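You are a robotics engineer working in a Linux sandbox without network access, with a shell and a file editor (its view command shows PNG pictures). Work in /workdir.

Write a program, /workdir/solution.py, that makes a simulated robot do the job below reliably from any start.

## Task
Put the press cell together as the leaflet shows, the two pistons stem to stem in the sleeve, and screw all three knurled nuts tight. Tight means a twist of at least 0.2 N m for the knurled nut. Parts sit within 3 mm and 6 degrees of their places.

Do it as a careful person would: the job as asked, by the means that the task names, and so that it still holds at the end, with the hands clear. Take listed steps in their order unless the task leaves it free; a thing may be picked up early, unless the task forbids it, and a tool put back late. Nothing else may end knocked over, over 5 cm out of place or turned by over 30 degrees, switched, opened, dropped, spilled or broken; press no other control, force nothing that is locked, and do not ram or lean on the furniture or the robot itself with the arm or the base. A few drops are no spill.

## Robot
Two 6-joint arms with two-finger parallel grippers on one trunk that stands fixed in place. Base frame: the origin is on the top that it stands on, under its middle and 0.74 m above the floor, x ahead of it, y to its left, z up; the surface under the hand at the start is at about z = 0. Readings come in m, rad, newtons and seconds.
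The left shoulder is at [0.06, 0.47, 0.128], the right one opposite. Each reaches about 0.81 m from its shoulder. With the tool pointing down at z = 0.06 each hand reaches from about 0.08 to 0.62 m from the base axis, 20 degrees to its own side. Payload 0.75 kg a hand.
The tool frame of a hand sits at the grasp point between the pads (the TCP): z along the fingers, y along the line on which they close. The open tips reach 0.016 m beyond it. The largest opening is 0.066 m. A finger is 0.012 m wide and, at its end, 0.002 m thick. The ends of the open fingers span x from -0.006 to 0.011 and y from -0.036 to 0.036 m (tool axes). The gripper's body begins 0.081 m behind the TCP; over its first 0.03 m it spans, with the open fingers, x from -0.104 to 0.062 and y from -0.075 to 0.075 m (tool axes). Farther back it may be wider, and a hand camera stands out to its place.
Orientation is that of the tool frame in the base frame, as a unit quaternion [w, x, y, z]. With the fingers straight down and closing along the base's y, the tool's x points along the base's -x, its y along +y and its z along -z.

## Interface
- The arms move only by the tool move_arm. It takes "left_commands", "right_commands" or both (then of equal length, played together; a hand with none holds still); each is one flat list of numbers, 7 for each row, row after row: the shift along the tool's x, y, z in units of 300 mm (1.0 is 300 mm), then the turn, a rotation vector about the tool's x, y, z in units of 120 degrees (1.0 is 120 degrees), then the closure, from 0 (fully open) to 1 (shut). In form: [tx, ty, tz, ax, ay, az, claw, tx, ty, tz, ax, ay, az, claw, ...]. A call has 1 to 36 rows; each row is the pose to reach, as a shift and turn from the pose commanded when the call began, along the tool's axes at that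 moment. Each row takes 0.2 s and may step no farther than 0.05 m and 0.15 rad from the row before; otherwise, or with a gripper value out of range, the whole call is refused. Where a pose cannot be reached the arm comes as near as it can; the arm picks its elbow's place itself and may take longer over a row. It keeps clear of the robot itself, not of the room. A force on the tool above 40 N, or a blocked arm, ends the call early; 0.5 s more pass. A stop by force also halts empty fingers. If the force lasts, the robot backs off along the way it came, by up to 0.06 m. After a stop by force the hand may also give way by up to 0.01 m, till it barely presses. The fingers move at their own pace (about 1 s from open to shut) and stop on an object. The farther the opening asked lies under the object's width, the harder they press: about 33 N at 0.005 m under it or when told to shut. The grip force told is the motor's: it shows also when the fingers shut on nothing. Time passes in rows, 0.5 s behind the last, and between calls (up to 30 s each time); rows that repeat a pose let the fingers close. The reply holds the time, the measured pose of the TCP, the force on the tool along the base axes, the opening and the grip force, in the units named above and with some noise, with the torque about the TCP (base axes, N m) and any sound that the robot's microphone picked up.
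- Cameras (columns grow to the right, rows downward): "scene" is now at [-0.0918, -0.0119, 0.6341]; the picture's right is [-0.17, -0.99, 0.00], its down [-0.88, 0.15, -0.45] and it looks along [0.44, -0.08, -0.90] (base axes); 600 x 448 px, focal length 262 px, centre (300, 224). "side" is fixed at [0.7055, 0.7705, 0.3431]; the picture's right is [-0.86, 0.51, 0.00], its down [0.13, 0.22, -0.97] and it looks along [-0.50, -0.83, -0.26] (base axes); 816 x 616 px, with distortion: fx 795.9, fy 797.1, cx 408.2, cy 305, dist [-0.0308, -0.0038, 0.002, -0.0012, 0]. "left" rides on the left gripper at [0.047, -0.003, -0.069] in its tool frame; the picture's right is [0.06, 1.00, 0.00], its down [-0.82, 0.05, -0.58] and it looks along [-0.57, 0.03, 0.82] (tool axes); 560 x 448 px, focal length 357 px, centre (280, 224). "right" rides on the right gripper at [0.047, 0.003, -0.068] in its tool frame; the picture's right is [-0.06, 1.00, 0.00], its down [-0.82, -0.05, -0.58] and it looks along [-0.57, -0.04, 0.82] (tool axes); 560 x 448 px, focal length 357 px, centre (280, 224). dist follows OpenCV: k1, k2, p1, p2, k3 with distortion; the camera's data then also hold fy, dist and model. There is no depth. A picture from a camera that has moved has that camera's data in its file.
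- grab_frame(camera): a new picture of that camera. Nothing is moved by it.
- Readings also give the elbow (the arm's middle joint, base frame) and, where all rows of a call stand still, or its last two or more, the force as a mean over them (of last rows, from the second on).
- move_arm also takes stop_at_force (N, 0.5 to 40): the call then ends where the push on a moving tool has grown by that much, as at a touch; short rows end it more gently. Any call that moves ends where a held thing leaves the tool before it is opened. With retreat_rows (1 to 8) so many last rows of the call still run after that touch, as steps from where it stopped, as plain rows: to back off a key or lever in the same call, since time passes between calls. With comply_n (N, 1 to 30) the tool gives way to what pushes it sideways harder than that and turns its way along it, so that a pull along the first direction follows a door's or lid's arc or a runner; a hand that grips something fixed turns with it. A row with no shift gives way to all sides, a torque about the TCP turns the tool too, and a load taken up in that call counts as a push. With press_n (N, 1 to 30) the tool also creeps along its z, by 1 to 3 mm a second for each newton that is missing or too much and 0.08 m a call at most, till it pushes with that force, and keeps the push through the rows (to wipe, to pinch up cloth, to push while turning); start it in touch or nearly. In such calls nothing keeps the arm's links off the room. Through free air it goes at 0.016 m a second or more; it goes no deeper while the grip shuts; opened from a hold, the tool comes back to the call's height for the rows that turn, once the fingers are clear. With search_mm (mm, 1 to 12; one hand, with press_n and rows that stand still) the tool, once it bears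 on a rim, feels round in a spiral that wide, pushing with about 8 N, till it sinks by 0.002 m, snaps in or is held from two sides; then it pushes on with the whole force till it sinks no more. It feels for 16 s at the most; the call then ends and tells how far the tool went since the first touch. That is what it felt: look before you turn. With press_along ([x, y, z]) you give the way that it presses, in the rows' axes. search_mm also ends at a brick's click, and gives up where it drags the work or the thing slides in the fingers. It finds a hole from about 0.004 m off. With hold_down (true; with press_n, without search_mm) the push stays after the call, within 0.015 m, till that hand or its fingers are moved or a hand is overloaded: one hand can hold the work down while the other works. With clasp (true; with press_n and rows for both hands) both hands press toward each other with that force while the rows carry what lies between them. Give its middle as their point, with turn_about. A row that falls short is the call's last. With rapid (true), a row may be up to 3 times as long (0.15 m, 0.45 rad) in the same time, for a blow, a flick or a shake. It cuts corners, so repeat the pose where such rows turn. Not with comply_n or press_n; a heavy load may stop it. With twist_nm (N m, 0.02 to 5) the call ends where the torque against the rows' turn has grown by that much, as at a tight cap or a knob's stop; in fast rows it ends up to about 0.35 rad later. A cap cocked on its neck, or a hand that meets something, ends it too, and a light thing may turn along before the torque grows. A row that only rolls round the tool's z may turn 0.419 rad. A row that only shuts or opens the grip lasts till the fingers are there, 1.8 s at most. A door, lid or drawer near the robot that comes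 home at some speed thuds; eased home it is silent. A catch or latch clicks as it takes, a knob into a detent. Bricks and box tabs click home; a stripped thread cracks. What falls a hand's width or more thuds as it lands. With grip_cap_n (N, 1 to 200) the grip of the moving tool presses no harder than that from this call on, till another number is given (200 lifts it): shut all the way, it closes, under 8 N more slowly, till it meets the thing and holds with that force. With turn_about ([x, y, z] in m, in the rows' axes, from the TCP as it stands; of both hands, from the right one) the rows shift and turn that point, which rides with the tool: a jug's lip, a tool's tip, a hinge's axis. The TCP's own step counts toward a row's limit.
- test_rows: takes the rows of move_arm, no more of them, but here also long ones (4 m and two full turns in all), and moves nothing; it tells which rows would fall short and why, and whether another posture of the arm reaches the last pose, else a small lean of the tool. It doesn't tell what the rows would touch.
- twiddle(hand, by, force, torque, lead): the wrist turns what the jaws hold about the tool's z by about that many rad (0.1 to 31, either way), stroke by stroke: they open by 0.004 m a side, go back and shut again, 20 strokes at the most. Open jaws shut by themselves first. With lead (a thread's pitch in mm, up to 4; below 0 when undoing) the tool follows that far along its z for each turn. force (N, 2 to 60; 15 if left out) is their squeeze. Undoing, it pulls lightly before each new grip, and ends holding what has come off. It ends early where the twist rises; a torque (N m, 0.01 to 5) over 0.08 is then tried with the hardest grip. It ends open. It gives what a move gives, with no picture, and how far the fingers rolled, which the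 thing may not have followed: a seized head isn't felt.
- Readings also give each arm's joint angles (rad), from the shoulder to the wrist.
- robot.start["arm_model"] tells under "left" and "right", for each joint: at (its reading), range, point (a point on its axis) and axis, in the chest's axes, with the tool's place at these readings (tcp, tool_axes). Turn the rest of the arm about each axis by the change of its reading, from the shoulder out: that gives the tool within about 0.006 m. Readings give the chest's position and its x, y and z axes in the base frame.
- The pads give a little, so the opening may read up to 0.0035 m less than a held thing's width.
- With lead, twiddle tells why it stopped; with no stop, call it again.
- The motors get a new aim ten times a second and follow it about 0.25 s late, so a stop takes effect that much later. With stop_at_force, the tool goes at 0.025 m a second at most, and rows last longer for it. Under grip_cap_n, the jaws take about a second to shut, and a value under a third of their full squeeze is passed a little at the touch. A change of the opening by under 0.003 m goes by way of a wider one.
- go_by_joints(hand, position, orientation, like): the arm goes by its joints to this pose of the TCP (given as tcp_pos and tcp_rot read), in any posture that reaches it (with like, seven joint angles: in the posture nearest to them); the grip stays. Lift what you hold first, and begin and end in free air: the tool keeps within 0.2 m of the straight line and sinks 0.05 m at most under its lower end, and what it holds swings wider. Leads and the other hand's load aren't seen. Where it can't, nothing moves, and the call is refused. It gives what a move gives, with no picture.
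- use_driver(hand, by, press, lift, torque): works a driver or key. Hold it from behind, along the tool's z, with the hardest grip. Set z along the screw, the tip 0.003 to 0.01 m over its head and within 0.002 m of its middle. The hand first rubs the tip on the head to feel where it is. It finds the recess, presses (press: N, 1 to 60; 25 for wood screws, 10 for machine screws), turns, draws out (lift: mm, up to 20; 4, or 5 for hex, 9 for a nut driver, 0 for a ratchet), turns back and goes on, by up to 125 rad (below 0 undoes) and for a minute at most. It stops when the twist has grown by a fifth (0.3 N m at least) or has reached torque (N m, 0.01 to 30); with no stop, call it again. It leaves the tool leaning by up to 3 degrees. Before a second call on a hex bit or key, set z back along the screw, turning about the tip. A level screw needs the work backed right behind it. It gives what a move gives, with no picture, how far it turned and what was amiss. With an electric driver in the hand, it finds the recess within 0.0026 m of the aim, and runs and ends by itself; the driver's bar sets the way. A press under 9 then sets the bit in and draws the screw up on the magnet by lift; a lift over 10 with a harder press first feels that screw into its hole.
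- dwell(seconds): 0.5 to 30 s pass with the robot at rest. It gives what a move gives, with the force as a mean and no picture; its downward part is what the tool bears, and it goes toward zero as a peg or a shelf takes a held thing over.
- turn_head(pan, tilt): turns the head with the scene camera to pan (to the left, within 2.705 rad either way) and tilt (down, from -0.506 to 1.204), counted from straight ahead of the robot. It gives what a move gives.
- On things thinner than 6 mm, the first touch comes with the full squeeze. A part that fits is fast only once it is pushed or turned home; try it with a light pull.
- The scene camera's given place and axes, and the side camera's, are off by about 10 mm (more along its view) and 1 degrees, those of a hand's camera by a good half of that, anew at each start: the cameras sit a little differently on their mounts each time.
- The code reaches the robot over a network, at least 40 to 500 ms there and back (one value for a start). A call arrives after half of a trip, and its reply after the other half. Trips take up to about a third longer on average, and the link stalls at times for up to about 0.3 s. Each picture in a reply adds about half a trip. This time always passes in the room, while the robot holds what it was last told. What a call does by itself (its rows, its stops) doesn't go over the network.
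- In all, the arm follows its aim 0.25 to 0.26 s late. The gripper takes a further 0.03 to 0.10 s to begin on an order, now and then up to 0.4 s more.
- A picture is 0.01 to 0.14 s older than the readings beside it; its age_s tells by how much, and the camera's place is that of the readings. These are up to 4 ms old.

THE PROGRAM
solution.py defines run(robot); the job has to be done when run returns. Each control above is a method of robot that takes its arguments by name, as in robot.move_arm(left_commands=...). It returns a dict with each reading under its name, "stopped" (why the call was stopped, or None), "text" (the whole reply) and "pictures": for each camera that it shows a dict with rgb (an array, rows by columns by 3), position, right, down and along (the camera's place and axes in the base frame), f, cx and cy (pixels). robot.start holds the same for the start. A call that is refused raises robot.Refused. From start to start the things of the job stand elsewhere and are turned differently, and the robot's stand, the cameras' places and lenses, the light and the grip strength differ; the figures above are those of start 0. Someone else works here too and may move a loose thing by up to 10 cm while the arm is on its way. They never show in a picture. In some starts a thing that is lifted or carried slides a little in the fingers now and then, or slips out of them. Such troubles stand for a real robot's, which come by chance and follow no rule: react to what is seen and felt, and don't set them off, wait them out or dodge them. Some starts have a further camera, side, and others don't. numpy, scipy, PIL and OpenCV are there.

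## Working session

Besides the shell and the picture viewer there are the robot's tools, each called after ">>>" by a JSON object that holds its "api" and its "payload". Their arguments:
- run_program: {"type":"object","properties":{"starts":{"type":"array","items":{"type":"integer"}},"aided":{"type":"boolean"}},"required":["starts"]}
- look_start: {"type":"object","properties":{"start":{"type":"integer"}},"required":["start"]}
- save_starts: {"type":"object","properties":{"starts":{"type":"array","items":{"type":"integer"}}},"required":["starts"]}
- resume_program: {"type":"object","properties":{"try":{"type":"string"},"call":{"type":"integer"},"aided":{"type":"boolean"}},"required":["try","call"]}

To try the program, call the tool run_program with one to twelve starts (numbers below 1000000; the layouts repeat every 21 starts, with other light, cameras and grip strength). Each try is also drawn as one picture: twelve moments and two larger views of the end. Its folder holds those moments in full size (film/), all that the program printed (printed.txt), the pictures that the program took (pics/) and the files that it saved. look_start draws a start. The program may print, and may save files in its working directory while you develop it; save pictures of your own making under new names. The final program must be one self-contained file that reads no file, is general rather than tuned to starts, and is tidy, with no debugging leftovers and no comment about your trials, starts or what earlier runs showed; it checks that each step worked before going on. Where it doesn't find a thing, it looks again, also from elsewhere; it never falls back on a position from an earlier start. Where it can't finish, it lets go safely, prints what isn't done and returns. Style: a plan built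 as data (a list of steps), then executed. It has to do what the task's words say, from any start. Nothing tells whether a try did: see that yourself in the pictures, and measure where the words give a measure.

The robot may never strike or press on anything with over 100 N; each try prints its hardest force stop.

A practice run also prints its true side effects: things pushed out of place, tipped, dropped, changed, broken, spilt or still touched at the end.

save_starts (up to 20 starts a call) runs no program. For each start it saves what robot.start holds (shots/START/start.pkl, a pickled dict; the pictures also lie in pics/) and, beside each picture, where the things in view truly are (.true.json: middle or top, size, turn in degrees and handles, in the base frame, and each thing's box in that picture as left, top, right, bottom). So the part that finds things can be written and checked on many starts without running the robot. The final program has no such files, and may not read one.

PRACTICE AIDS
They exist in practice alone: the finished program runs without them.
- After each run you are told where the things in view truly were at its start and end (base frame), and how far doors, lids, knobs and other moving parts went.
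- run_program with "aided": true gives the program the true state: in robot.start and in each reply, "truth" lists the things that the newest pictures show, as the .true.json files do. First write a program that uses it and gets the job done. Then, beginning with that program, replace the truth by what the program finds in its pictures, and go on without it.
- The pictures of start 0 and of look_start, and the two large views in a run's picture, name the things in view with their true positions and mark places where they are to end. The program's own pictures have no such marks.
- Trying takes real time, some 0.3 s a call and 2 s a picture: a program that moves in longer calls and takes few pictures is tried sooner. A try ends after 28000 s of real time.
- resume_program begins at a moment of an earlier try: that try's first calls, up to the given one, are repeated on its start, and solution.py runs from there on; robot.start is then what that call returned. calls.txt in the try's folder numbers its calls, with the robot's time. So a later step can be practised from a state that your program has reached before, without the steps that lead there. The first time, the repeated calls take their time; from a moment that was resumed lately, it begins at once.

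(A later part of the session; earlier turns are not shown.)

```bash
cd /workdir && wc -l src/*.py && cat src/00_head.py src/20_shapes.py src/21_parts.py
```

```text
   100 src/00_head.py
   122 src/10_kin.py
   127 src/20_shapes.py
    76 src/21_parts.py
   152 src/30_room.py
   170 src/40_vision.py
   120 src/45_finding.py
    64 src/50_calib.py
   170 src/60_arm.py
    97 src/65_grips.py
   172 src/70_bench.py
   144 src/72_survey.py
    44 src/75_routes.py
   256 src/80_handling.py
   129 src/85_screw.py
   106 src/90_plan.py
  2049 total
"""Assemble the press cell as the leaflet shows and screw its three nuts tight."""
import functools
import itertools
import operator
from collections import Counter, namedtuple

import cv2
import numpy as np
from scipy.optimize import least_squares
from scipy.spatial.transform import Rotation

MM = 0.001
DEG = np.pi / 180
UP = np.array([0.0, 0.0, 1.0])
DICE = np.random.default_rng(0)
norm = np.linalg.norm


class Trouble(Exception):
    """A step did not work; the message tells what was seen or felt."""


# ---------------------------------------------------------------- poses

def turn(axis, angle):
    """Rotation matrices about axis 0, 1 or 2, for one angle or an array of them."""
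    c, s = np.cos(angle), np.sin(angle)
    i, j = (axis + 1) % 3, (axis + 2) % 3
    R = np.zeros(np.shape(angle) + (3, 3))
    R[..., axis, axis] = 1
    R[..., i, i], R[..., i, j], R[..., j, i], R[..., j, j] = c, -s, s, c
    return R


def pose(R=np.eye(3), p=(0.0, 0.0, 0.0)):
    T = np.zeros(np.broadcast_shapes(np.shape(R)[:-2], np.shape(p)[:-1]) + (4, 4))
    T[..., :3, :3], T[..., :3, 3], T[..., 3, 3] = R, p, 1
    return T


def inv(T):
    R = np.swapaxes(T[..., :3, :3], -1, -2)
    return pose(R, -(R @ T[..., :3, 3:])[..., 0])


def shifted(T, by):
    return pose(p=by) @ T


def apply(T, points):
    return points @ np.swapaxes(T[..., :3, :3], -1, -2) + T[..., None, :3, 3]


def point(T, p):
    return T[..., :3, :3] @ np.asarray(p, float) + T[..., :3, 3]


def rotvec(R):
    return Rotation.from_matrix(R).as_rotvec()


def rotmat(v):
    return Rotation.from_rotvec(v).as_matrix()


def to_six(T):
    return np.concatenate([T[..., :3, 3], rotvec(T[..., :3, :3])], -1)


def from_six(x):
    return pose(rotmat(x[..., 3:]), x[..., :3])


def rigid(T):
    """A pose freed of rounding errors."""
    return from_six(to_six(T))


def wrap(angle, period=2 * np.pi):
    return (angle + period / 2) % period - period / 2


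def heading(v):
    return np.arctan2(v[1], v[0])


def flat(angle):
    return np.array([np.cos(angle), np.sin(angle), 0.0])


def levelled(T):
    """A pose set down flat on the table."""
    return pose(turn(2, heading(T[:3, 0])), T[:3, 3] * [1, 1, 0])


def swing(a, b):
    """The smallest rotation that takes direction a to direction b."""
    axis = np.cross(a, b)
    return rotmat(axis / (norm(axis) + 1e-12) * np.arctan2(norm(axis), np.dot(a, b)))


# ---------------------------------------------------------------- the parts' shapes

class Shape:
    """Turned bodies with upright axes, given in mm.

    A turned body is (x, y, profile); the profile lists (radius, z) with the solid on its left.
    """

    def __init__(self, bodies):
        self.walls = np.array([(x, y, *a, *b) for x, y, profile in bodies
                               for a, b in zip(profile, profile[1:])], float) * MM
        self.height = self.walls[:, [3, 5]].max()
        rims = np.unique(np.vstack([self.walls[:, :4], self.walls[:, [0, 1, 4, 5]]]), axis=0)
        self.rims = rims[rims[:, 2] > 0]
        self.cloud = self.creases(4 * MM)[0]
        self.radius = norm(self.cloud[:, :2], axis=1).max()

    def creases(self, gap):
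        """Points on all sharp edges, and the edges' directions there."""
        lines = []
        for x, y, r, z in self.rims:
            a = np.linspace(0, 2 * np.pi, max(8, int(2 * np.pi * r / gap)), endpoint=False)
            lines.append((np.c_[x + r * np.cos(a), y + r * np.sin(a), z + 0 * a], np.c_[-np.sin(a), np.cos(a), 0 * a]))
        return joined(lines)

    def edges(self, eye, gap):
        """The edges that show from the eye: the contour, and more sparsely the creases within it."""
        lines = [self.creases(gap)]
        for x, y, r, foot, r_top, top in self.walls:
            far = np.hypot(eye[0] - x, eye[1] - y)
            if r == r_top and top > foot and far > 1.1 * r:
                for a in heading(eye[:2] - (x, y)) + np.arccos(r / far) * np.array([-1, 1]):
                    lines.append(polyline(np.array([(x, y, foot), (x, y, top)]) + r * flat(a), gap))
        points, along = joined(lines)
        shown = ~self.hides(points, eye)
        spare = shown & (np.arange(len(points)) % 3 > 0) & (along[:, 2] == 0)
        shown[spare] = ~self.hides(points[spare] + (points[spare] - eye) * 0.5 * MM / norm(eye), eye)
        return points[shown], along[shown]

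    def hides(self, points, eye):
        """Whether a turned body stands between each point and the eye."""
        x, y, r0, z0, r1, z1 = self.walls.T
        length = np.hypot(r1 - r0, z1 - z0)
        a, b = (z1 - z0) / length, (r0 - r1) / length
        ray = (eye - points) / norm(eye - points, axis=1, keepdims=True)
        ox, oy, oz, (vx, vy, vz) = points[:, :1] - x, points[:, 1:2] - y, points[:, 2:] - z0, ray.T[..., None]
        c0, c1 = a * r0 - b * oz, -b * vz
        square = a * a * (vx * vx + vy * vy) - c1 * c1 + 1e-15
        half = a * a * (ox * vx + oy * vy) - c0 * c1
        root = np.sqrt(np.maximum(half * half - square * (a * a * (ox * ox + oy * oy) - c0 * c0), 0))
        t = np.stack([-half - root, root - half]) / square
        dr, dz = np.hypot(ox + t * vx, oy + t * vy) - r0, oz + t * vz
        run = a * dz - b * dr
        return ((t > 0.3 * MM) & (t < norm(eye - points, axis=1, keepdims=True))
                & (np.abs(a * dr + b * dz) < 1e-6) & (run > 0) & (run < length)).any((0, 2))


class Plate(Shape):
    """A flat plate with an outline that is wholly in sight from its middle, and round holes; in mm."""

    def __init__(self, outline, thickness, holes, bore):
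        self.corners = np.array([(*corner, 0) for corner in outline + outline[:1]]) * MM
        super().__init__([(x, y, [(bore, thickness), (0, 0)]) for x, y in holes])

    def creases(self, gap):
        return joined([super().creases(gap)] + [polyline(self.corners + z * UP, gap) for z in (0, self.height)])

    def edges(self, eye, gap):
        points, along = self.creases(gap)
        shown = (points[:, 2] > self.height / 2) | ((np.cross(along, UP) * (eye - points)).sum(1) > 0)
        return points[shown], along[shown]

    def hides(self, points, eye):
        edge = polyline(self.corners, 2 * MM)[0]
        share = (np.array([[0], [self.height]]) - points[:, 2]) / (eye[2] - points[:, 2] + 1e-9)
        x, y, _ = np.moveaxis(points + share[..., None] * (eye - points), -1, 0)
        extent = np.interp(np.arctan2(y, x), heading(edge.T), norm(edge, axis=1), period=2 * np.pi)
        return ((share > 0) & (share < 1) & (np.hypot(x, y) < extent)).any(0)


def joined(lines):
    return tuple(np.vstack(column) for column in zip(*lines))


def polyline(corners, gap):
    """Evenly spread points on a chain of straight lines, and the lines' directions there."""
    lines = []
    for a, b in zip(corners, corners[1:]):
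        count = max(1, int(norm(b - a) / gap))
        lines.append((a + (np.arange(count)[:, None] + 0.5) / count * (b - a),
                      np.tile((b - a) / norm(b - a), (count, 1))))
    return joined(lines)


class Lines:
    """A thing known by some straight edges that always show."""

    def __init__(self, *chains):
        self.chains = [np.array(corners, float) for corners in chains]

    def edges(self, eye, gap):
        return joined([polyline(corners, gap) for corners in self.chains])


class Group:
    """Shapes that stand together, each at its pose."""

    def __init__(self, members):
        self.members = members

    def edges(self, eye, gap):
        lines = []
        for shape, at in self.members:
            points, along = shape.edges(point(inv(at), eye), gap * norm(eye - at[:3, 3]) / norm(eye))
            points, along = apply(at, points), along @ at[:3, :3].T
            shown = in_sight(points, eye, [member for member in self.members if member[1] is not at])
            lines.append((points[shown], along[shown]))
        return joined(lines)


def in_sight(points, eye, solids):
    """Which points are hidden from the eye by none of the solids, each a shape and its pose."""
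    shown = np.ones(len(points), bool)
    for solid, at in solids:
        shown[shown] = ~solid.hides(apply(inv(at), points[shown]), point(inv(at), eye))
    return shown


def turned(*profile):
    return Shape([(0, 0, profile)])


def tube(bore, r, top):
    return turned((bore + 1.25, 0), (r - 0.5, 0), (r, 0.6), (r, top - 0.6), (r - 0.5, top), (bore + 1.25, top),
                  (bore, top - 1.4), (bore, 1.4), (bore + 1.25, 0))


POSTS = np.array([44 * flat((90 + 120 * k) * DEG)[:2] for k in range(3)])       # mm
POST = [(3.85, 14), (3.85, 94.3), (7.55, 94.3), (7.55, 102.3), (3.85, 102.3), (3.85, 123.4), (3.1, 124.3),
        (0, 124.3)]
PLATE_THIRD = [(50, -10.6), (54.6, -6), (54.6, 6), (50, 10.6)] + [
    21 * flat(a * DEG)[:2] for a in np.linspace(30.3, 89.7, 6)]
BASE = Shape([(0, 0, [(0, 3), (54.9, 3), (54.9, 13), (54, 14), (0, 14)])] + [(x, y, POST) for x, y in POSTS])
SHAPES = {
    'cup': turned((0, 0), (19.1, 0), (20, 0.9), (20, 11.35), (19.5, 12), (16.35, 12), (15.3, 10.85),
                  (15.3, 8.3), (0, 8.3)),
    'piston': turned((0, 0), (14.1, 0), (15, 1), (15, 13), (14.1, 14), (6, 14), (6, 35), (5.1, 36), (0, 36)),
    'sleeve': tube(6.2, 12, 40),
    'jacket': tube(12.3, 19, 30),
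    'nut': turned((0, 0), (8, 0), (8, 6.2), (12.8, 6.2), (12.8, 18), (4.4, 18), (0, 7)),
    'plate': Plate([turn(2, heading(post))[:2, :2] @ corner for post in POSTS for corner in PLATE_THIRD],
                   12, POSTS, 6),
}
FINGER_EDGES = Lines(*[
    (np.array(edge) * MM + TIP + (0, OPEN / 2, 0)) * (1, side, 1) for side in (-1, 1)
    for edge in ([(5.3, 2.31, -1.5), (12.13, 17.74, -36)], [(-5.46, 0.15, -1.5), (-23.07, 5.05, -50)],
                 [(-3.6, 0, 0), (3.7, 0, 0)])])
# The tilts (degrees) at which a part can rest on the table; a piston can also rest on head and stem.
TILTS = {'cup': (0, 180, 90), 'piston': (0, 180, 90, 112.2), 'sleeve': (0, 90), 'jacket': (0, 90),
         'nut': (0, 180, 90), 'plate': (0,)}


def lowest(kind, at):
    return apply(at, SHAPES[kind].cloud)[:, 2].min()


def resting(kind, spot, tilt, bearing=0.0):
    """The pose of a part that rests on the table with its middle over a spot."""
    T = pose(turn(2, bearing) @ turn(1, tilt * DEG), [*spot[:2], 0]) @ pose(p=-SHAPES[kind].height / 2 * UP)
    return shifted(T, -lowest(kind, T) * UP)


def upside_down(kind):
    return pose(turn(1, np.pi), SHAPES[kind].height * UP)


def symmetries(kind):
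    """Moves that bring a part onto itself."""
    spins = pose(turn(2, np.arange(0, 360, 120 if kind == 'plate' else 6) * DEG))
    return np.vstack([spins, spins @ upside_down(kind)]) if kind in ('sleeve', 'jacket') else spins


def drums_round(shape, at):
    """Upright drums (x, y, radius, foot, top) that contain a shape."""
    if not isinstance(shape, Plate) and abs(at[2, 2]) > 0.995:
        return [(*point(at, (x, y, z0))[:2], r, *sorted(point(at, (x, y, z))[2] for z in (z0 - MM, z1 + MM)))
                for x, y, r, z0, r1, z1 in shape.walls if r == r1 and z1 > z0]
    cloud, middle = apply(at, shape.cloud), point(at, shape.height / 2 * UP)[:2]
    return [(*middle, norm(cloud[:, :2] - middle, axis=1).max(), cloud[:, 2].min(), cloud[:, 2].max())]


class Part:
    def __init__(self, kind, at):
        self.kind, self.pose = kind, at
        self.shape = SHAPES[kind]
        self.seated = False
        self.threaded = False                   # a nut that has taken its thread cannot be lifted
        self.twist = 0.0                        # N m with which a nut has been pulled up

    @property
    def middle(self):
        return point(self.pose, self.shape.height / 2 * UP)
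```

```bash
cd /workdir && cat src/40_vision.py src/45_finding.py
```

```text
# ---------------------------------------------------------------- measuring in pictures

LEVEL = np.eye(3)[:2]
# score: the share of the edge points that lie on an edge; weight: the pose's inverse covariance
Fit = namedtuple('Fit', 'pose score weight points', defaults=(0.0, np.zeros((6, 6)), 0))
SCORE = operator.attrgetter('score')


def tints(tone, among):
    """How much brighter and warmer each pixel is than the grey table, and whether it is free of green."""
    red, green, blue = np.moveaxis(np.log(tone + 1.0), -1, 0)
    plain = np.abs(green - (red + blue) / 2) < 0.045
    table = among & plain & (green > np.percentile(green[among], 70) - 0.25)
    return *(tint - np.median(tint[table] if table.any() else tint) for tint in (green, red - blue)), plain


class Picture:
    """A camera picture together with the camera's pose, as well as that is known."""

    def __init__(self, data):
        self.rgb = np.asarray(data['rgb'])
        self.focal, self.centre = data['f'], np.array([data['cx'], data['cy']]) - 0.5
        self.camera = rigid(pose(np.array([data['right'], data['down'], data['along']]).T, data['position']))
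        self.tone = cv2.GaussianBlur(np.sqrt(self.rgb.astype(np.float32) + 10) * 16, (0, 0), 0.7)
        self.grain = max(0.35, float(np.median(np.abs(self.tone[::3, 2:] - self.tone[::3, :-2]))) * 0.6)
        self.covered = np.zeros(self.rgb.shape[:2], np.uint8)
        self.solids = []                        # (shape, pose) of things that may stand in the way

    def pixels(self, points):
        seen = apply(inv(self.camera), points)
        return seen[..., :2] / np.maximum(seen[..., 2:], 1e-3) * self.focal + self.centre

    def ground(self, pixel, height=0.0):
        """Where the ray of a pixel meets a level plane."""
        ray = self.camera[:3, :3] @ np.append((pixel - self.centre) / self.focal, 1)
        return self.camera[:3, 3] + ray * (height - self.camera[2, 3]) / min(ray[2], -1e-3)

    def scale(self, at):
        """Pixels to the metre at a place."""
        return self.focal / max(0.05, point(inv(self.camera), at)[2])

    def cover(self, points, rim=4):
        """Leave out of all measuring what lies within the hull of these points."""
        points = points[apply(inv(self.camera), points)[:, 2] > 5 * MM]
        if len(points):
            hull = cv2.convexHull(self.pixels(points).round().astype(np.int32))
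            cv2.fillConvexPoly(self.covered, hull, 1)
            cv2.polylines(self.covered, [hull], True, 1, 2 * rim)

    def shows(self, pixels):
        height, width = self.covered.shape
        x, y = np.clip(pixels, 0, (width - 1, height - 1)).round().astype(int).T
        return (x > 2) & (y > 2) & (x < width - 3) & (y < height - 3) & (self.covered[y, x] == 0)

    def outline(self, shape, T, spacing=2.5):
        """The edge points of a shape at pose T that show, their pixels and the normals there."""
        eye = self.camera[:3, 3]
        points, along = shape.edges(point(inv(T), eye), spacing / self.scale(T[:3, 3]))
        placed = apply(T, points)
        pixels = self.pixels(placed)
        tangent = self.pixels(apply(T, points + along * 1e-4)) - pixels
        shown = self.shows(pixels) & (norm(tangent, axis=1) > 2e-5 * self.scale(T[:3, 3]))
        shown[shown] = in_sight(placed[shown], eye, self.solids)
        normals = tangent[shown] @ [[0, 1], [-1, 0]] / norm(tangent[shown], axis=1, keepdims=True)
        return points[shown], pixels[shown], normals

    def steps(self, pixels, normals, reach):
        """Offsets along the normals at which the colour steps, and how clearly (0 to 1)."""
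        offsets = np.arange(-reach - 1, reach + 1.1, 0.5)
        profile = 0
        for aside in (-1, 0, 1):
            at = (pixels + aside * normals @ [[0, 1], [-1, 0]])[:, None] + offsets[:, None] * normals[:, None]
            profile = profile + cv2.remap(self.tone, at.astype(np.float32), None, cv2.INTER_CUBIC,
                                          borderMode=cv2.BORDER_REPLICATE) / 3
        slope = np.sqrt(((profile[:, 2:] - profile[:, :-2])**2).mean(2))
        a, b, c = slope[:, :-2], slope[:, 1:-1], slope[:, 2:]
        peak = (b > a) & (b >= c)
        return (offsets[2:-2] + peak * 0.25 * (a - c) / np.minimum(a - 2 * b + c, -1e-6),
                peak * b**3 / (b**3 + (3.5 * self.grain)**3))

    def fit(self, shape, T, spread, frame=None, widths=(2.5, 1.5, 1.0, 0.7), start=None):
        """Lay a shape onto the picture's edges.

        T is where it is expected and spread how far off that may be: three shifts and three turns
        in the given frame, or else in the shape's own. widths are the search widths (px).
        """
        about = pose() if frame is None else inv(T) @ frame
        expected, T = T @ about, (T if start is None else start) @ about
        prior = np.diag(1 / np.square(spread))
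        for width in widths:
            points, pixels, normals = self.outline(shape, T @ inv(about))
            if len(points) < 8:
                return Fit(expected @ inv(about))
            points = apply(inv(about), points)
            offsets, clear = self.steps(pixels, normals, int(2.5 * width + 1.5))
            for _ in range(4):
                misses = offsets - ((self.pixels(apply(T, points)) - pixels) * normals).sum(1)[:, None]
                pulls = clear * np.exp(-0.5 * (misses / width)**2)
                pull, miss = pulls.max(1), misses[np.arange(len(points)), pulls.argmax(1)]
                trust = pull / (pull + 0.3) / max(width, 1.0)**2
                relative = inv(self.camera) @ T
                seen = apply(relative, points)
                change = (np.c_[normals, -(normals * seen[:, :2]).sum(1) / seen[:, 2]]
                          * self.focal / seen[:, 2:]) @ relative[:3, :3]
                J = np.c_[change, np.cross(points, change)]
                weight, off = J.T @ (J * trust[:, None]), to_six(inv(expected) @ T)
                held = prior * max(1.0, trust.sum() / 30)       # neighbouring points err together
                T = T @ from_six(np.linalg.solve(weight + held, J.T @ (trust * miss) - held @ off))
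        score = pull.sum() / (len(pull) + 5) - 0.004 * off @ prior @ off
        return Fit(rigid(T @ inv(about)), score, weight, len(pull))

    def best_fit(self, shape, T, spread, frame=None, starts=()):
        """The best of several fits, also from a little aside in each way that the shape is free to move."""
        about = pose() if frame is None else inv(T) @ frame
        best = max((self.fit(shape, T, spread, frame, start=start) for start in [T, *starts]), key=SCORE)
        for _ in range(4):
            firmness, ways = np.linalg.eigh(best.weight * np.outer(spread, spread) / max(best.points, 1))
            hops = [way * spread * min(1.5, 1.1 / np.sqrt(firm)) * sign
                    for firm, way in zip(firmness, ways.T) for sign in (1, -1) if firm > 0.1]
            before, best = best, max([best] + [
                self.fit(shape, T, spread, frame, (1.0, 0.7), best.pose @ about @ from_six(hop) @ inv(about))
                for hop in hops], key=SCORE)
            if best.score < before.score + 0.01:
                break
        return best

    def grain_lines(self):
        """The direction of the edge at each pixel, as a doubled angle, faded where there is none."""
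        gx, gy = (cv2.Sobel(self.tone, -1, *order) / 8 for order in ((1, 0), (0, 1)))
        field = np.dstack([(gx * gx - gy * gy).mean(2), (2 * gx * gy).mean(2)])
        return field / (norm(field, axis=2, keepdims=True) + (3 * self.grain)**2)

    def warmth(self):
        return tints(self.tone, self.covered == 0)[1]

    def search(self, shape, poses, reach, axes=LEVEL, count=3):
        """Try each pose at all shifts within reach (m) along two axes; the poses that match best."""
        step = max(0.6 * MM, reach / 25, 0.8 / self.scale(poses[0][:3, 3]))
        field = cv2.GaussianBlur(self.grain_lines * (self.covered == 0)[..., None], (0, 0),
                                 min(2.5, 0.7 * step * self.scale(poses[0][:3, 3])))
        offsets = np.arange(-int(reach / step), int(reach / step) + 1) * step
        shifts = np.stack(np.meshgrid(offsets, offsets), -1).reshape(-1, 2) @ axes
        moves, found = (shifts @ self.camera[:3, :3]).astype(np.float32).T[..., None], []
        for T in poses:
            points, _, normals = self.outline(shape, T)
            if len(points) < 8:
                continue
            some = slice(None, None, len(points) // 200 + 1)
            x, y, z = apply(inv(self.camera) @ T, points[some]).astype(np.float32).T[:, None] + moves
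            zoom, (a, b) = self.focal / np.maximum(z, 1e-3), normals[some].T
            lines = cv2.remap(field, x * zoom + float(self.centre[0]), y * zoom + float(self.centre[1]),
                              cv2.INTER_LINEAR)
            votes = (lines[..., 0] @ (a * a - b * b) + lines[..., 1] @ (2 * a * b)) / (len(a) + 5)
            peaks = votes >= cv2.dilate(votes.reshape(len(offsets), -1), np.ones((5, 5))).ravel()
            found += [(votes[k], shifts[k], T) for k in np.flatnonzero(peaks)]
        return [shifted(T, by) for _, by, T in sorted(found, key=lambda peak: -peak[0])[:count]]

    def locate(self, shape, poses, reach, spread):
        """The best fit of a thing that stands on the table within reach of one of these poses."""
        starts = self.search(shape, poses, reach) or poses[:1]
        start = max(starts, key=lambda T: self.fit(shape, T, spread, pose(p=T[:3, 3])).score)
        return self.best_fit(shape, start, spread, pose(p=start[:3, 3]))

    def track(self, shape, T, spread, frame=None):
        """The best fit of a thing that is expected at T."""
        starts = self.search(shape, [T], 2 * MM + 2 * max(spread[:3]), self.camera[:3, :2].T)
        return self.best_fit(shape, T, spread, pose(p=T[:3, 3]) if frame is None else frame, starts)


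# ---------------------------------------------------------------- finding things in pictures

SEEN = 0.45                                     # the least score of a fit that is believed
ON_TABLE = np.array([10 * MM, 10 * MM, 1.5 * MM, 0.006, 0.006, 0.3])    # how far off a thing may stand
# bounds on how much warmer than the table a part looks, at the 25th and the 90th percentile of its pixels
WARMTH = {'nut': ((-0.1, 0.36), (1, 2)), 'sleeve': ((0.1, 0.15), (0.4, 0.45)), 'plate': ((-2, -2), (-0.2, 0.1))}
GREY = ((-0.15, -0.1), (0.13, 0.2))
SHOULDERS = np.array([Build(side).root[:3, 3] * [1, 1, 0] for side in SIDE])
LEAFLET_CORNERS = np.array([(x * LEAFLET_HALF_WIDTH, y, z) for x in (-1, 1) for y, z in (
    (0, 0), (LEAFLET_HEIGHT / np.tan(LEAFLET_SLOPE), LEAFLET_HEIGHT))])
LEAFLET_STAND = np.vstack([LEAFLET_CORNERS, LEAFLET_CORNERS[::2] + (0, LEAFLET_DEPTH, 0)])


def lattice(gap, height=0.0):
    """Level places round the robot, in rows and columns, and which of them an arm can reach."""
    x, y = np.meshgrid(np.arange(-0.2, 0.76, gap), np.arange(-0.8, 0.81, gap))
    places = np.dstack([x, y, np.full(x.shape, height)])
    return places, norm(places[:, :, None] - SHOULDERS, axis=-1).min(-1) < 0.72


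def find_leaflet(picture):
    """The leaflet's pose: where its sheet covers the most of cream and the least of table and floor."""
    bright, warm, plain = tints(picture.tone, picture.covered == 0)
    cream = plain & (warm + 0.4 * bright > 0.075) & (warm > 0.02) & (warm < 0.2)
    cream = cv2.morphologyEx(cream.astype(np.uint8), cv2.MORPH_CLOSE, np.ones((5, 5)))
    evidence = np.where(cream, 1, np.where(plain & (bright < -0.2), 0, -1)).astype(np.float32)

    def stand(x, y, angle):
        return pose(turn(2, angle), [x, y, 0]) @ pose(p=-LEAFLET_CORNERS.mean(0) * [1, 1, 0])

    def covers(place):
        sheet = np.zeros_like(cream)
        corners = picture.pixels(apply(stand(*place), LEAFLET_CORNERS))
        cv2.fillConvexPoly(sheet, cv2.convexHull(np.clip(corners, -2000, 2000).round().astype(np.int32)), 1)
        return cv2.mean(evidence, sheet)[0] * cv2.countNonZero(sheet)

    densest = cv2.minMaxLoc(cv2.GaussianBlur(cream.astype(np.float32), (0, 0), 40, borderType=cv2.BORDER_CONSTANT))[3]
    middle = picture.ground(np.array(densest), LEAFLET_HEIGHT / 2)
    places = [np.array([*middle[:2], angle]) for angle in np.arange(0, 360, 30) * DEG]
    for scale, keep in zip(0.7**np.arange(11), [12, 8, 6, 4, 3, 2, 2, 1, 1, 1, 1]):
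        steps = DICE.normal(0, [0.05, 0.05, 0.25], (50, 3)) * scale
        places = sorted((max([place, *(place + steps)], key=covers) for place in places), key=covers)[-keep:]
    return stand(*places[0]) if covers(places[0]) > 0.02 * picture.scale(middle)**2 else None


def best_base(picture):
    """The best fit of the base anywhere within reach."""
    places, near = lattice(0.16)
    starts = [start for place in places[near & (norm(places, axis=-1) > 0)]
              for start in picture.search(BASE, pose(turn(2, np.arange(0, 120, 10) * DEG), place), 0.085, count=1)]
    fits = [picture.fit(BASE, start, ON_TABLE * [1, 1, 6, 3, 3, 1]) for start in starts
            if drum_distance(start[:3, 3], np.array(FIXTURES)).min() > 0.03]
    return max(fits, key=merit, default=Fit(pose()))


def blobs(picture):
    """Places where something small stands out from the table, the plainest first."""
    places, near = lattice(2.5 * MM, 8 * MM)
    pixels = picture.pixels(places).astype(np.float32)
    shown = picture.shows(pixels.reshape(-1, 2)).reshape(near.shape)
    if not (shown & near).any():
        return []
    top = cv2.remap(np.clip(picture.tone * 0.95, 0, 255).astype(np.uint8), pixels, None, cv2.INTER_LINEAR)
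    fill = cv2.blur(top * shown[..., None].astype(np.float32), (41, 41)) / (
        cv2.blur(shown.astype(np.float32), (41, 41))[..., None] + 1e-4)
    ground = cv2.medianBlur(np.where(shown[..., None], top, fill).astype(np.uint8), 41)
    bright, _, plain = tints(ground, shown & near)
    sharp = cv2.morphologyEx(picture.tone, cv2.MORPH_GRADIENT, np.ones((5, 5))) - 6 * picture.grain
    contrast = np.maximum(norm(top.astype(np.float32) - ground, axis=2),
                          2 * cv2.remap(sharp.mean(2), pixels, None, cv2.INTER_LINEAR))
    spot = cv2.GaussianBlur(np.minimum(contrast, 40) * shown, (0, 0), 3.5)
    ring = cv2.circle(np.zeros((29, 29), np.uint8), (14, 14), 14, 1)
    line = np.max([np.minimum(np.roll(spot, step, (0, 1)), np.roll(spot, -step, (0, 1)))
                   for step in np.argwhere(ring[:15]) - 14], 0)
    table = shown & plain & (bright > -0.25)
    blue = tints(top, shown & near)[1] < -0.18
    salience = ((spot - 0.4 * cv2.dilate(spot, ring) - 0.3 * line + 10 * blue)
                * cv2.GaussianBlur(1.0 * table, (0, 0), 6) * (table & near))
    peaks = (spot >= cv2.dilate(spot, np.ones((17, 17)))) & (salience > 7)
    return list(places[peaks][np.argsort(-salience[peaks])])


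def merit(fit):
    """How much of a picture a fit explains."""
    return (fit.score - 0.3) * fit.points


def attitudes(kind, spot, tilt):
    """The poses, in all bearings that look different, of a part that rests at a spot with this tilt."""
    bearings = range(0, 120, 6) if kind == 'plate' else range(0, 360, 12) if tilt % 180 else [0]
    return np.array([resting(kind, spot, tilt, bearing * DEG) for bearing in bearings])


def coloured_like(picture, kind, at):
    """Whether a picture has the colour of this kind of part at a pose."""
    shape, (low, high) = SHAPES[kind], WARMTH.get(kind, GREY)
    pixels = picture.pixels(apply(at, 0.8 * shape.cloud + 0.1 * shape.height * UP))
    x, y = pixels[picture.shows(pixels)].round().astype(int).T
    warmth = np.percentile(picture.warmth[y, x], [25, 90]) if len(x) > 0.7 * len(pixels) else np.nan
    return np.all(np.less(low, warmth) & np.less(warmth, high))


def identify(picture, spot, thorough):
    """The part that rests at about this spot, or None. Unless thorough, only a plain one that stands upright."""
    found = []
    for lying in (False, True)[:1 + thorough]:
        for kind, shape in SHAPES.items():
            for tilt in (tilt for tilt in TILTS[kind] if bool(tilt % 180) == lying):
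                starts = picture.search(shape, attitudes(kind, spot, tilt), max(shape.height, shape.radius))
                fits = [picture.fit(shape, T, ON_TABLE, pose(p=T[:3, 3]))
                        for T in starts if coloured_like(picture, kind, T)]
                favour = 1.3 if (kind, tilt) == ('cup', 0) else 1.0     # a white cup's hollow shows only faintly
                found += [(merit(fit) * favour, fit.score, Part(kind, fit.pose)) for fit in fits if fit.score > 0.5]
        worth, score, part = max(found, key=lambda entry: entry[0], default=(0, 0, None))
        identify.note = ' '.join('%s%.0f:%.2f/%.0f' % (p.kind[:3], p.pose[2, 2], s, w) for w, s, p in sorted(found, key=lambda e: -e[0])[:5])  # dev
        if score > 0.6 and worth > 12:
            return part
    return part if thorough and worth > 10 else None
```

```bash
cd /workdir && cat src/70_bench.py src/72_survey.py src/75_routes.py
```

```text
# ---------------------------------------------------------------- what is known of the bench

class Bench:
    """The arms, the base, the parts and the leaflet, as last seen."""

    def __init__(self, robot):
        self.robot = robot
        self.arms = [Arm(robot, side) for side in SIDE]
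        self.calibrated = False
        self.head_error = pose()                # the head camera's true pose in its told one
        self.base = self.leaflet = None
        self.leaflet_margin = 30 * MM
        self.table = None                       # outline (mm) of the area that is known to be table
        self.parts = []

    def in_cell(self, place):
        return norm(place[:2] - self.base[:2, 3]) < BASE.radius

    def lose(self, part):
        self.parts.remove(part)
        for arm in self.arms:
            if arm.part is part:
                arm.part = None

    def move_base(self, to):
        for part in self.parts:
            if part.seated:
                part.pose = to @ inv(self.base) @ part.pose
        self.base = to

    def room(self, arm, without=None, margin=0.0, alone=False):
        """The obstacles for an arm. With a margin, the base counts as one solid drum; alone, the other arm
        counts as parked."""
        drums = [drum for part in self.parts if part not in (without, arm.part)
                 for drum in drums_round(part.shape, part.pose)]
        if self.base is not None:
            drums += [(*self.base[:2, 3], BASE.radius + margin, 0, BASE.height + margin)] if margin \
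                else drums_round(BASE, self.base)
        other = self.arms[arm is self.arms[0]]
        return Room(arm.build, drums, self.leaflet, self.leaflet_margin,
                    other.build.chain(PARKED if alone else other.q))

    def travel(self, arm, goals, opening=None, margin=2 * MM):
        """Bring an arm through free air to the first of these postures that it can get to."""
        room, balls = self.room(arm, margin=margin), arm.balls(max(arm.width, opening or 0))
        way = next(filter(None, (room.way(arm.q, goal, balls) for goal in np.atleast_2d(goals))), None)
        if way is None:
            raise Trouble(f'no free way for the {arm.side} arm')
        arm.free_height = 0.0
        arm.follow(way, opening)
        arm.free_height = arm.tool[2, 3]

    def park(self, *arms):
        for arm in arms:
            if np.abs(arm.q - PARKED).max() > 0.1:
                self.travel(arm, PARKED)

    def clear_the_view(self):
        """Raise the hands over whatever stands on the table and park them, the outer one first."""
        for arm in sorted(self.arms, key=lambda arm: -abs(arm.tool[1, 3])):
            arm.follow([arm.q, arm.q - (0, 0.25, 0, 0, 0, 0), PARKED], OPEN)

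    def take_turn(self, arm):
        self.park(*(other for other in self.arms if other is not arm))

    def solids(self, but=None):
        """The things that may hide one another."""
        return [(part.shape, part.pose) for part in self.parts if part is not but] + [(BASE, self.base)]

    def cell(self):
        """The base with what is seated on it."""
        return Group([(BASE, pose())] + [(part.shape, inv(self.base) @ part.pose)
                                         for part in self.parts if part.seated])

    def free_spots(self, kind):
        """A few roomy places on the table, for the left arm, the right arm and both."""
        grid = np.stack(np.meshgrid(np.arange(0.1, 0.5, 0.02), np.arange(-0.5, 0.51, 0.02), [0.01]), -1).reshape(-1, 3)
        inside = np.array([cv2.pointPolygonTest(self.table, spot[:2] / MM, True) * MM for spot in grid])
        drums = np.array(FIXTURES + [(*self.base[:2, 3], BASE.radius + 0.04, 0, BASE.height)]
                         + [drum for part in self.parts for drum in drums_round(part.shape, part.pose)])
        clear = np.min([drum_distance(grid[:, None], drums).min(1), inside + 0.03,
                        leaflet_distance(grid, self.leaflet) - 0.03], 0)
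        wishes = np.array([(0.25, 0, 0), (0.3, 0.17, 0), (0.3, -0.17, 0), (0.42, 0.33, 0), (0.42, -0.33, 0)])
        best = np.unique((np.minimum(clear, 0.09) - 0.25 * norm(grid - wishes[:, None], axis=2)).argmax(1))
        return grid[best[clear[best] > SHAPES[kind].radius + 0.02]]

    def viewpoints(self, arm, target, slants, distances, margin=0.02):
        """Clear postures in which a hand's camera looks down at a place, within these slants and distances."""
        room = self.room(arm, margin=margin)
        angles = DICE.uniform([0, np.pi - slants[1], 0], [2 * np.pi, np.pi - slants[0], 2 * np.pi], (1500, 3))
        for stretch in (1.0, 1.25, 1.6):
            cameras = (pose(Rotation.from_euler('ZYZ', angles).as_matrix(), target)
                       @ pose(turn(0, -0.17), -DICE.uniform(distances[0], distances[1] * stretch, (1500, 1)) * UP))
            q = np.vstack([arm.build.joints(cameras @ inv(arm.calibration.mount), branch) for branch in (1, -1)])
            q = q[comfortable(q) & (np.abs(q[:, 3]) < 1.8) & (np.abs(q[:, 5]) < 2.2)]
            q = q[np.minimum(room.link_gap(q), room.ball_gap(arm.build.tool(q), arm.balls(OPEN), 0.04)) > 0.025]
            if len(q) > 60:
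                break
        return q

    def go_and_see(self, arm, target, near=None, slants=(25 * DEG, 45 * DEG)):
        """Bring a hand's camera to a free view of a place, in a posture near the given one; whether it can."""
        q = self.viewpoints(arm, target, slants, (0.15, 0.19))
        if not len(q):
            return False
        eyes = (arm.build.tool(q) @ arm.calibration.mount)[:, None, :3, 3]
        line = pose(p=target + (eyes - target) * np.linspace(0.25, 1, 25)[:, None])
        blocked = self.room(arm).ball_gap(line, np.array([[0, 0, 0, 0.015]])).min(1) < 0
        self.travel(arm, q[np.argsort(norm(q - (arm.q if near is None else near), axis=1) + 5 * blocked)[:3]], OPEN)
        return True

    def base_views(self, arm, count):
        """Postures, as unlike as possible, from which a hand's camera sees the base."""
        q = self.viewpoints(arm, point(self.base, 0.06 * UP), (0, 1.15), (0.17, 0.26))
        chosen = [arm.q]
        for _ in range(min(count, len(q))):
            chosen.append(q[np.argmax(norm((q[:, None] - chosen) * [3, 1, 1, 1, 1, 0.7], axis=2).min(1))])
        return min(itertools.permutations(chosen[1:]),
                   key=lambda tour: np.abs(np.diff([arm.q, *tour], axis=0)).max(1).sum())

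    def calibrate(self, arm):
        """Learn an arm's true geometry; where that arm sees the base."""
        calibration, base, shots = arm.calibration, self.base, []
        calibration.views.clear()

        def measure(frame, q, reach):
            picture = arm.picture(frame, q)
            turns = [0] if calibration.views else np.arange(-60, 60, 5) * DEG
            fit = max((picture.fit(BASE, start, [0.02] * 3 + [0.05] * 3,
                                   widths=(7, 5, 3, 2, 1.2, 0.8, 0.7)[0 if reach > 0.01 else 2:])
                       for start in picture.search(BASE, base @ pose(turn(2, turns)), reach, count=6)),
                      key=SCORE, default=Fit(base))
            log('base view %.2f' % fit.score, six(inv(base) @ fit.pose))  # dev
            if fit.score > 0.55:
                calibration.see_base(q, picture, fit)
            return fit.score > 0.55

        for goal in self.base_views(arm, 7):
            self.travel(arm, [goal, arm.q], OPEN, margin=0.02)
            arm.look()
            shots.append((arm.frame, arm.q))
            if measure(*shots[-1], reach=0.06):
                base = calibration.solve(base)[0]
        calibration.see_fingers([frame for frame, _ in shots])
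        if len(calibration.views) >= 3:
            base, rough = calibration.solve(base)[0], len(calibration.views)
            for shot in shots:
                measure(*shot, reach=0.008)
            del calibration.views[:rough]
        while len(calibration.views) >= 4:
            base, misses = calibration.solve(base)
            if misses.max() < 5:
                return base
            del calibration.views[np.argmax(misses)]
        raise Trouble(f'the {arm.side} camera does not show the base clearly')

    def calibrate_arms(self):
        """Calibrate both arms and bring them into one frame, midway between their own."""
        seen = []
        for arm in sorted(self.arms, key=lambda arm: norm(arm.build.root[:3, 3] - self.base[:3, 3])):
            self.take_turn(arm)
            self.base = self.calibrate(arm)
            seen.append((arm, self.base))
        apart = to_six(inv(seen[0][1]) @ seen[1][1])
        log('arms apart', six(from_six(apart)))  # dev
        if norm(apart[:3]) > 40 * MM or abs(apart[5]) > 5 * DEG:
            raise Trouble('the two hands saw the base in different places')
        self.base, self.calibrated = seen[0][1] @ from_six(apart / 2), True
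        for arm, base in seen:
            arm.build.root = self.base @ inv(base) @ arm.build.root


# ---------------------------------------------------------------- taking stock

STOCK = Counter(cup=2, piston=2, sleeve=1, jacket=1, plate=1, nut=3)
PANS = (0.0, 0.9, -0.9)
BALL = np.array([np.array(way) / norm(way) for way in itertools.product((-1, 0, 1), repeat=3) if any(way)])


def cover_drums(picture, drums):
    for x, y, radius, foot, top in drums:
        picture.cover(np.array([(x, y, z) + radius * flat(a) for a in np.arange(0, 6.28, 0.4) for z in (foot, top)]), 3)


def cover_known(bench, picture):
    """Leave out of a picture all that is accounted for."""
    cover_drums(picture, [drum for drum in FIXTURES if drum[3] == 0] + drums_round(BASE, bench.base))
    picture.cover(np.vstack([MAST[0] + share * (MAST[1] - MAST[0]) + 0.03 * BALL for share in (0, 0.7)]))
    if bench.leaflet is not None:
        picture.cover(apply(bench.leaflet, LEAFLET_STAND))
    for arm in bench.arms:
        if np.abs(arm.q - PARKED).max() < 0.1:
            for *centre, radius in arm.balls(arm.width):
                picture.cover(point(arm.tool, centre) + radius * BALL)
    for part in bench.parts:
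        picture.cover(apply(part.pose, part.shape.cloud), 2)


def overview(bench, pan=0.0):
    """A picture of the table from the head, with the arms out of the way."""
    bench.park(*bench.arms)
    bench.robot.turn_head(pan=pan, tilt=1.2)
    picture = Picture(bench.robot.grab_frame(camera='scene')['pictures']['scene'])
    picture.camera = picture.camera @ bench.head_error
    return picture


def find_base(bench):
    """Find the leaflet and the base from the head, and calibrate the arms on the base."""
    bench.base = bench.leaflet = None
    for pan in PANS:
        picture = overview(bench, pan)
        if bench.leaflet is None:
            bench.leaflet = find_leaflet(picture)
        if bench.leaflet is not None:
            picture.cover(apply(bench.leaflet, LEAFLET_CORNERS), 2)
        if bench.base is None:
            fit = best_base(picture)
            log('base in overview %.2f' % fit.score, fit.pose[:3, 3] * 1e3, true_of('press cell base', UP))  # dev
            bench.base = levelled(fit.pose) if fit.score > 0.55 else None
        if bench.base is not None and bench.leaflet is not None:
            break
    if bench.base is None:
        raise Trouble('the base is nowhere to be seen')
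    bench.calibrate_arms()
    align_head(bench)


def follow_base(bench):
    """See from the head whether the cell has been moved."""
    turns = pose(turn(2, np.arange(-60, 60, 6) * DEG))
    fit = overview(bench).locate(bench.cell(), bench.base @ turns, 0.11, ON_TABLE)
    log('cell in overview %.2f' % fit.score, six(inv(bench.base) @ fit.pose))  # dev
    move = to_six(inv(bench.base) @ fit.pose)
    if fit.score > 0.55 and (norm(move[:3]) > 5 * MM or abs(move[5]) > 5 * DEG):
        bench.move_base(levelled(fit.pose))


def align_head(bench):
    """Learn the head camera's true seat from the things that the hands have measured."""
    picture, things = overview(bench), Group(bench.solids())
    spread = np.array([10 * MM, 10 * MM, 20 * MM, 0.02, 0.02, 0.02])
    starts = [picture.fit(things, pose(), spread, picture.camera, (6, 4, 2.5), T @ inv(bench.base)).pose
              for T in picture.search(BASE, [bench.base], 0.04)]
    fit = picture.best_fit(things, pose(), spread, picture.camera, starts)
    log('head %.2f' % fit.score, six(inv(picture.camera) @ inv(fit.pose) @ picture.camera))  # dev
    if fit.score > 0.55:
        bench.head_error = bench.head_error @ inv(picture.camera) @ inv(fit.pose) @ picture.camera
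        picture.camera = inv(fit.pose) @ picture.camera
        leaflet = None if missing(bench) else find_leaflet(picture)
        if leaflet is not None:
            bench.leaflet, bench.leaflet_margin = leaflet, 10 * MM


def take_stock(bench, picture, aim=None):
    """Note the parts in a hand's picture that are not known yet; round the place aimed at, look harder."""
    cover_known(bench, picture)
    spots = [spot for spot in blobs(picture) if norm(spot - picture.camera[:3, 3]) < 0.24]
    for spot in spots + ([] if aim is None else [aim]):
        part = picture.shows(picture.pixels(spot[None]))[0] and identify(
            picture, spot, thorough=aim is not None and norm(spot - aim) < 0.04)
        if not part or any(norm(part.middle - other.middle) < 0.02 for other in bench.parts):
            continue
        log('found', part.kind, part.middle * 1e3, 'tilt %.0f' % (np.arccos(part.pose[2, 2]) / DEG), identify.note, true_of(part.kind, part.middle))  # dev
        picture.cover(apply(part.pose, part.shape.cloud), 2)
        moved = [other for other in bench.parts if other.kind == part.kind and not other.seated]
        if moved and not missing(bench)[part.kind]:
            bench.lose(min(moved, key=lambda other: norm(other.middle - part.middle)))
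        if missing(bench)[part.kind]:
            bench.parts.append(part)


def missing(bench):
    return STOCK - Counter(part.kind for part in bench.parts)


def inspect(bench, spots):
    """Look closely at places, about in their order, until no part is missing."""
    here = SHOULDERS[0]
    while spots and missing(bench):
        likely = range(min(len(spots), sum(missing(bench).values())))
        here = spots.pop(min(likely, key=lambda k: norm(spots[k] - here) + (spots[k][1] * here[1] < 0)))
        if any(norm((here - part.middle)[:2]) < part.shape.radius + 8 * MM for part in bench.parts):
            continue
        log('inspect', here * 1e3)  # dev
        for arm in sorted(bench.arms, key=lambda arm: norm(arm.build.root[:3, 3] - here)):
            bench.take_turn(arm)
            if bench.go_and_see(arm, here):
                take_stock(bench, arm.look(), here)
                break


def find_parts(bench):
    """Look for the missing parts: where the head sees something, and then with the hands all over the table."""
    for pan in PANS:
        if missing(bench):
            picture = overview(bench, pan)
            cover_known(bench, picture)
            inspect(bench, blobs(picture)[:sum(missing(bench).values()) + 5])
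    places, near = lattice(0.14, 8 * MM)
    inspect(bench, sorted(places[near], key=lambda place: norm(place - bench.base[:3, 3]))[:24])
    if missing(bench):
        raise Trouble('not to be found: ' + ', '.join(missing(bench).elements()))


def survey(bench):
    """Find whatever is not known yet, or not any more."""
    if not bench.calibrated:
        find_base(bench)
    find_parts(bench)
    if bench.table is None:
        align_head(bench)
        stood_on = [*(part.middle for part in bench.parts), bench.base[:3, 3], *SHOULDERS, *(SHOULDERS + (0.1, 0, 0))]
        bench.table = cv2.convexHull((np.array(stood_on)[:, :2] / MM).astype(np.float32))


# ---------------------------------------------------------------- from the table to the seat

Leg = namedtuple('Leg', 'part arm grip rest')   # rest: where it is put down, or None for its seat
REGRASP_COST = 25
FAILURE_COST = 4                                # for each time that a grip much like it has failed


def alike(a, b):
    return a.width == b.width and norm(to_six(inv(a.hold) @ b.hold)[3:]) < 12 * DEG


def first_leg(bench, kind, seat, failed):
    """The first move on the best route of a part to its seat, by way of the table where it has to be
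    turned over or passed to the other arm."""
    parts = [part for part in bench.parts if part.kind == kind and not part.seated]
    parts = [part for part in parts if bench.in_cell(part.middle)] or parts
    holds = list(itertools.product(bench.arms, GRIPS[kind]))

    def costs(at, part=None):
        rooms = {arm: bench.room(arm, without=part, alone=True) for arm in bench.arms}
        reaches = [best_reach(rooms[arm], kind, at, grip, bench.in_cell(at[:3, 3])) for arm, grip in holds]
        return [reach.cost + grip.cost / 2 if reach else np.inf for reach, (_, grip) in zip(reaches, holds)]

    failures = np.array([sum(leg.arm is arm and alike(leg.grip, grip) for leg in failed) for arm, grip in holds])
    starts, rests = np.array([costs(part.pose, part) for part in parts]) + FAILURE_COST * failures**2, [None]
    stops, onward = np.array([costs(bench.base @ seat)]), np.zeros(1)
    if (starts + stops).min() > stops.min() + REGRASP_COST:
        for spot in bench.free_spots(kind):
            bearings = [heading(sign * (spot - arm.build.root[:3, 3])) for arm in bench.arms for sign in (1, -1)]
            rests += [resting(kind, spot, tilt, bearing) for tilt in TILTS[kind][:3]
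                      for bearing in (bearings if tilt == 90 or kind == 'plate' else [0])]
        stops = np.vstack([stops, *(costs(rest) for rest in rests[1:])])
        between = (stops[:, None] + stops).min(2) + REGRASP_COST
        onward = np.r_[0, between[1:, 0]]
        for _ in range(3):
            onward = np.minimum(onward, (between + onward).min(1))
    totals = starts[:, None] + stops + onward[:, None]
    if np.isinf(totals).all():
        raise Trouble(f'no arm can bring a {kind} to its seat')
    part, stop, hold = np.unravel_index(totals.argmin(), totals.shape)
    log('leg', kind, parts[part].middle * 1e3, holds[hold][0].side, 'grip', hold % len(GRIPS[kind]) // len(LEANS), LEANS[hold % len(GRIPS[kind]) % len(LEANS)], 'cost %.1f %.1f %.1f' % (starts[part, hold], stops[stop, hold], onward[stop]), rests[stop] if rests[stop] is None else (rests[stop][:3, 3] * 1e3, rests[stop][:3, 2]))  # dev
    return Leg(parts[part], *holds[hold], rests[stop])
```

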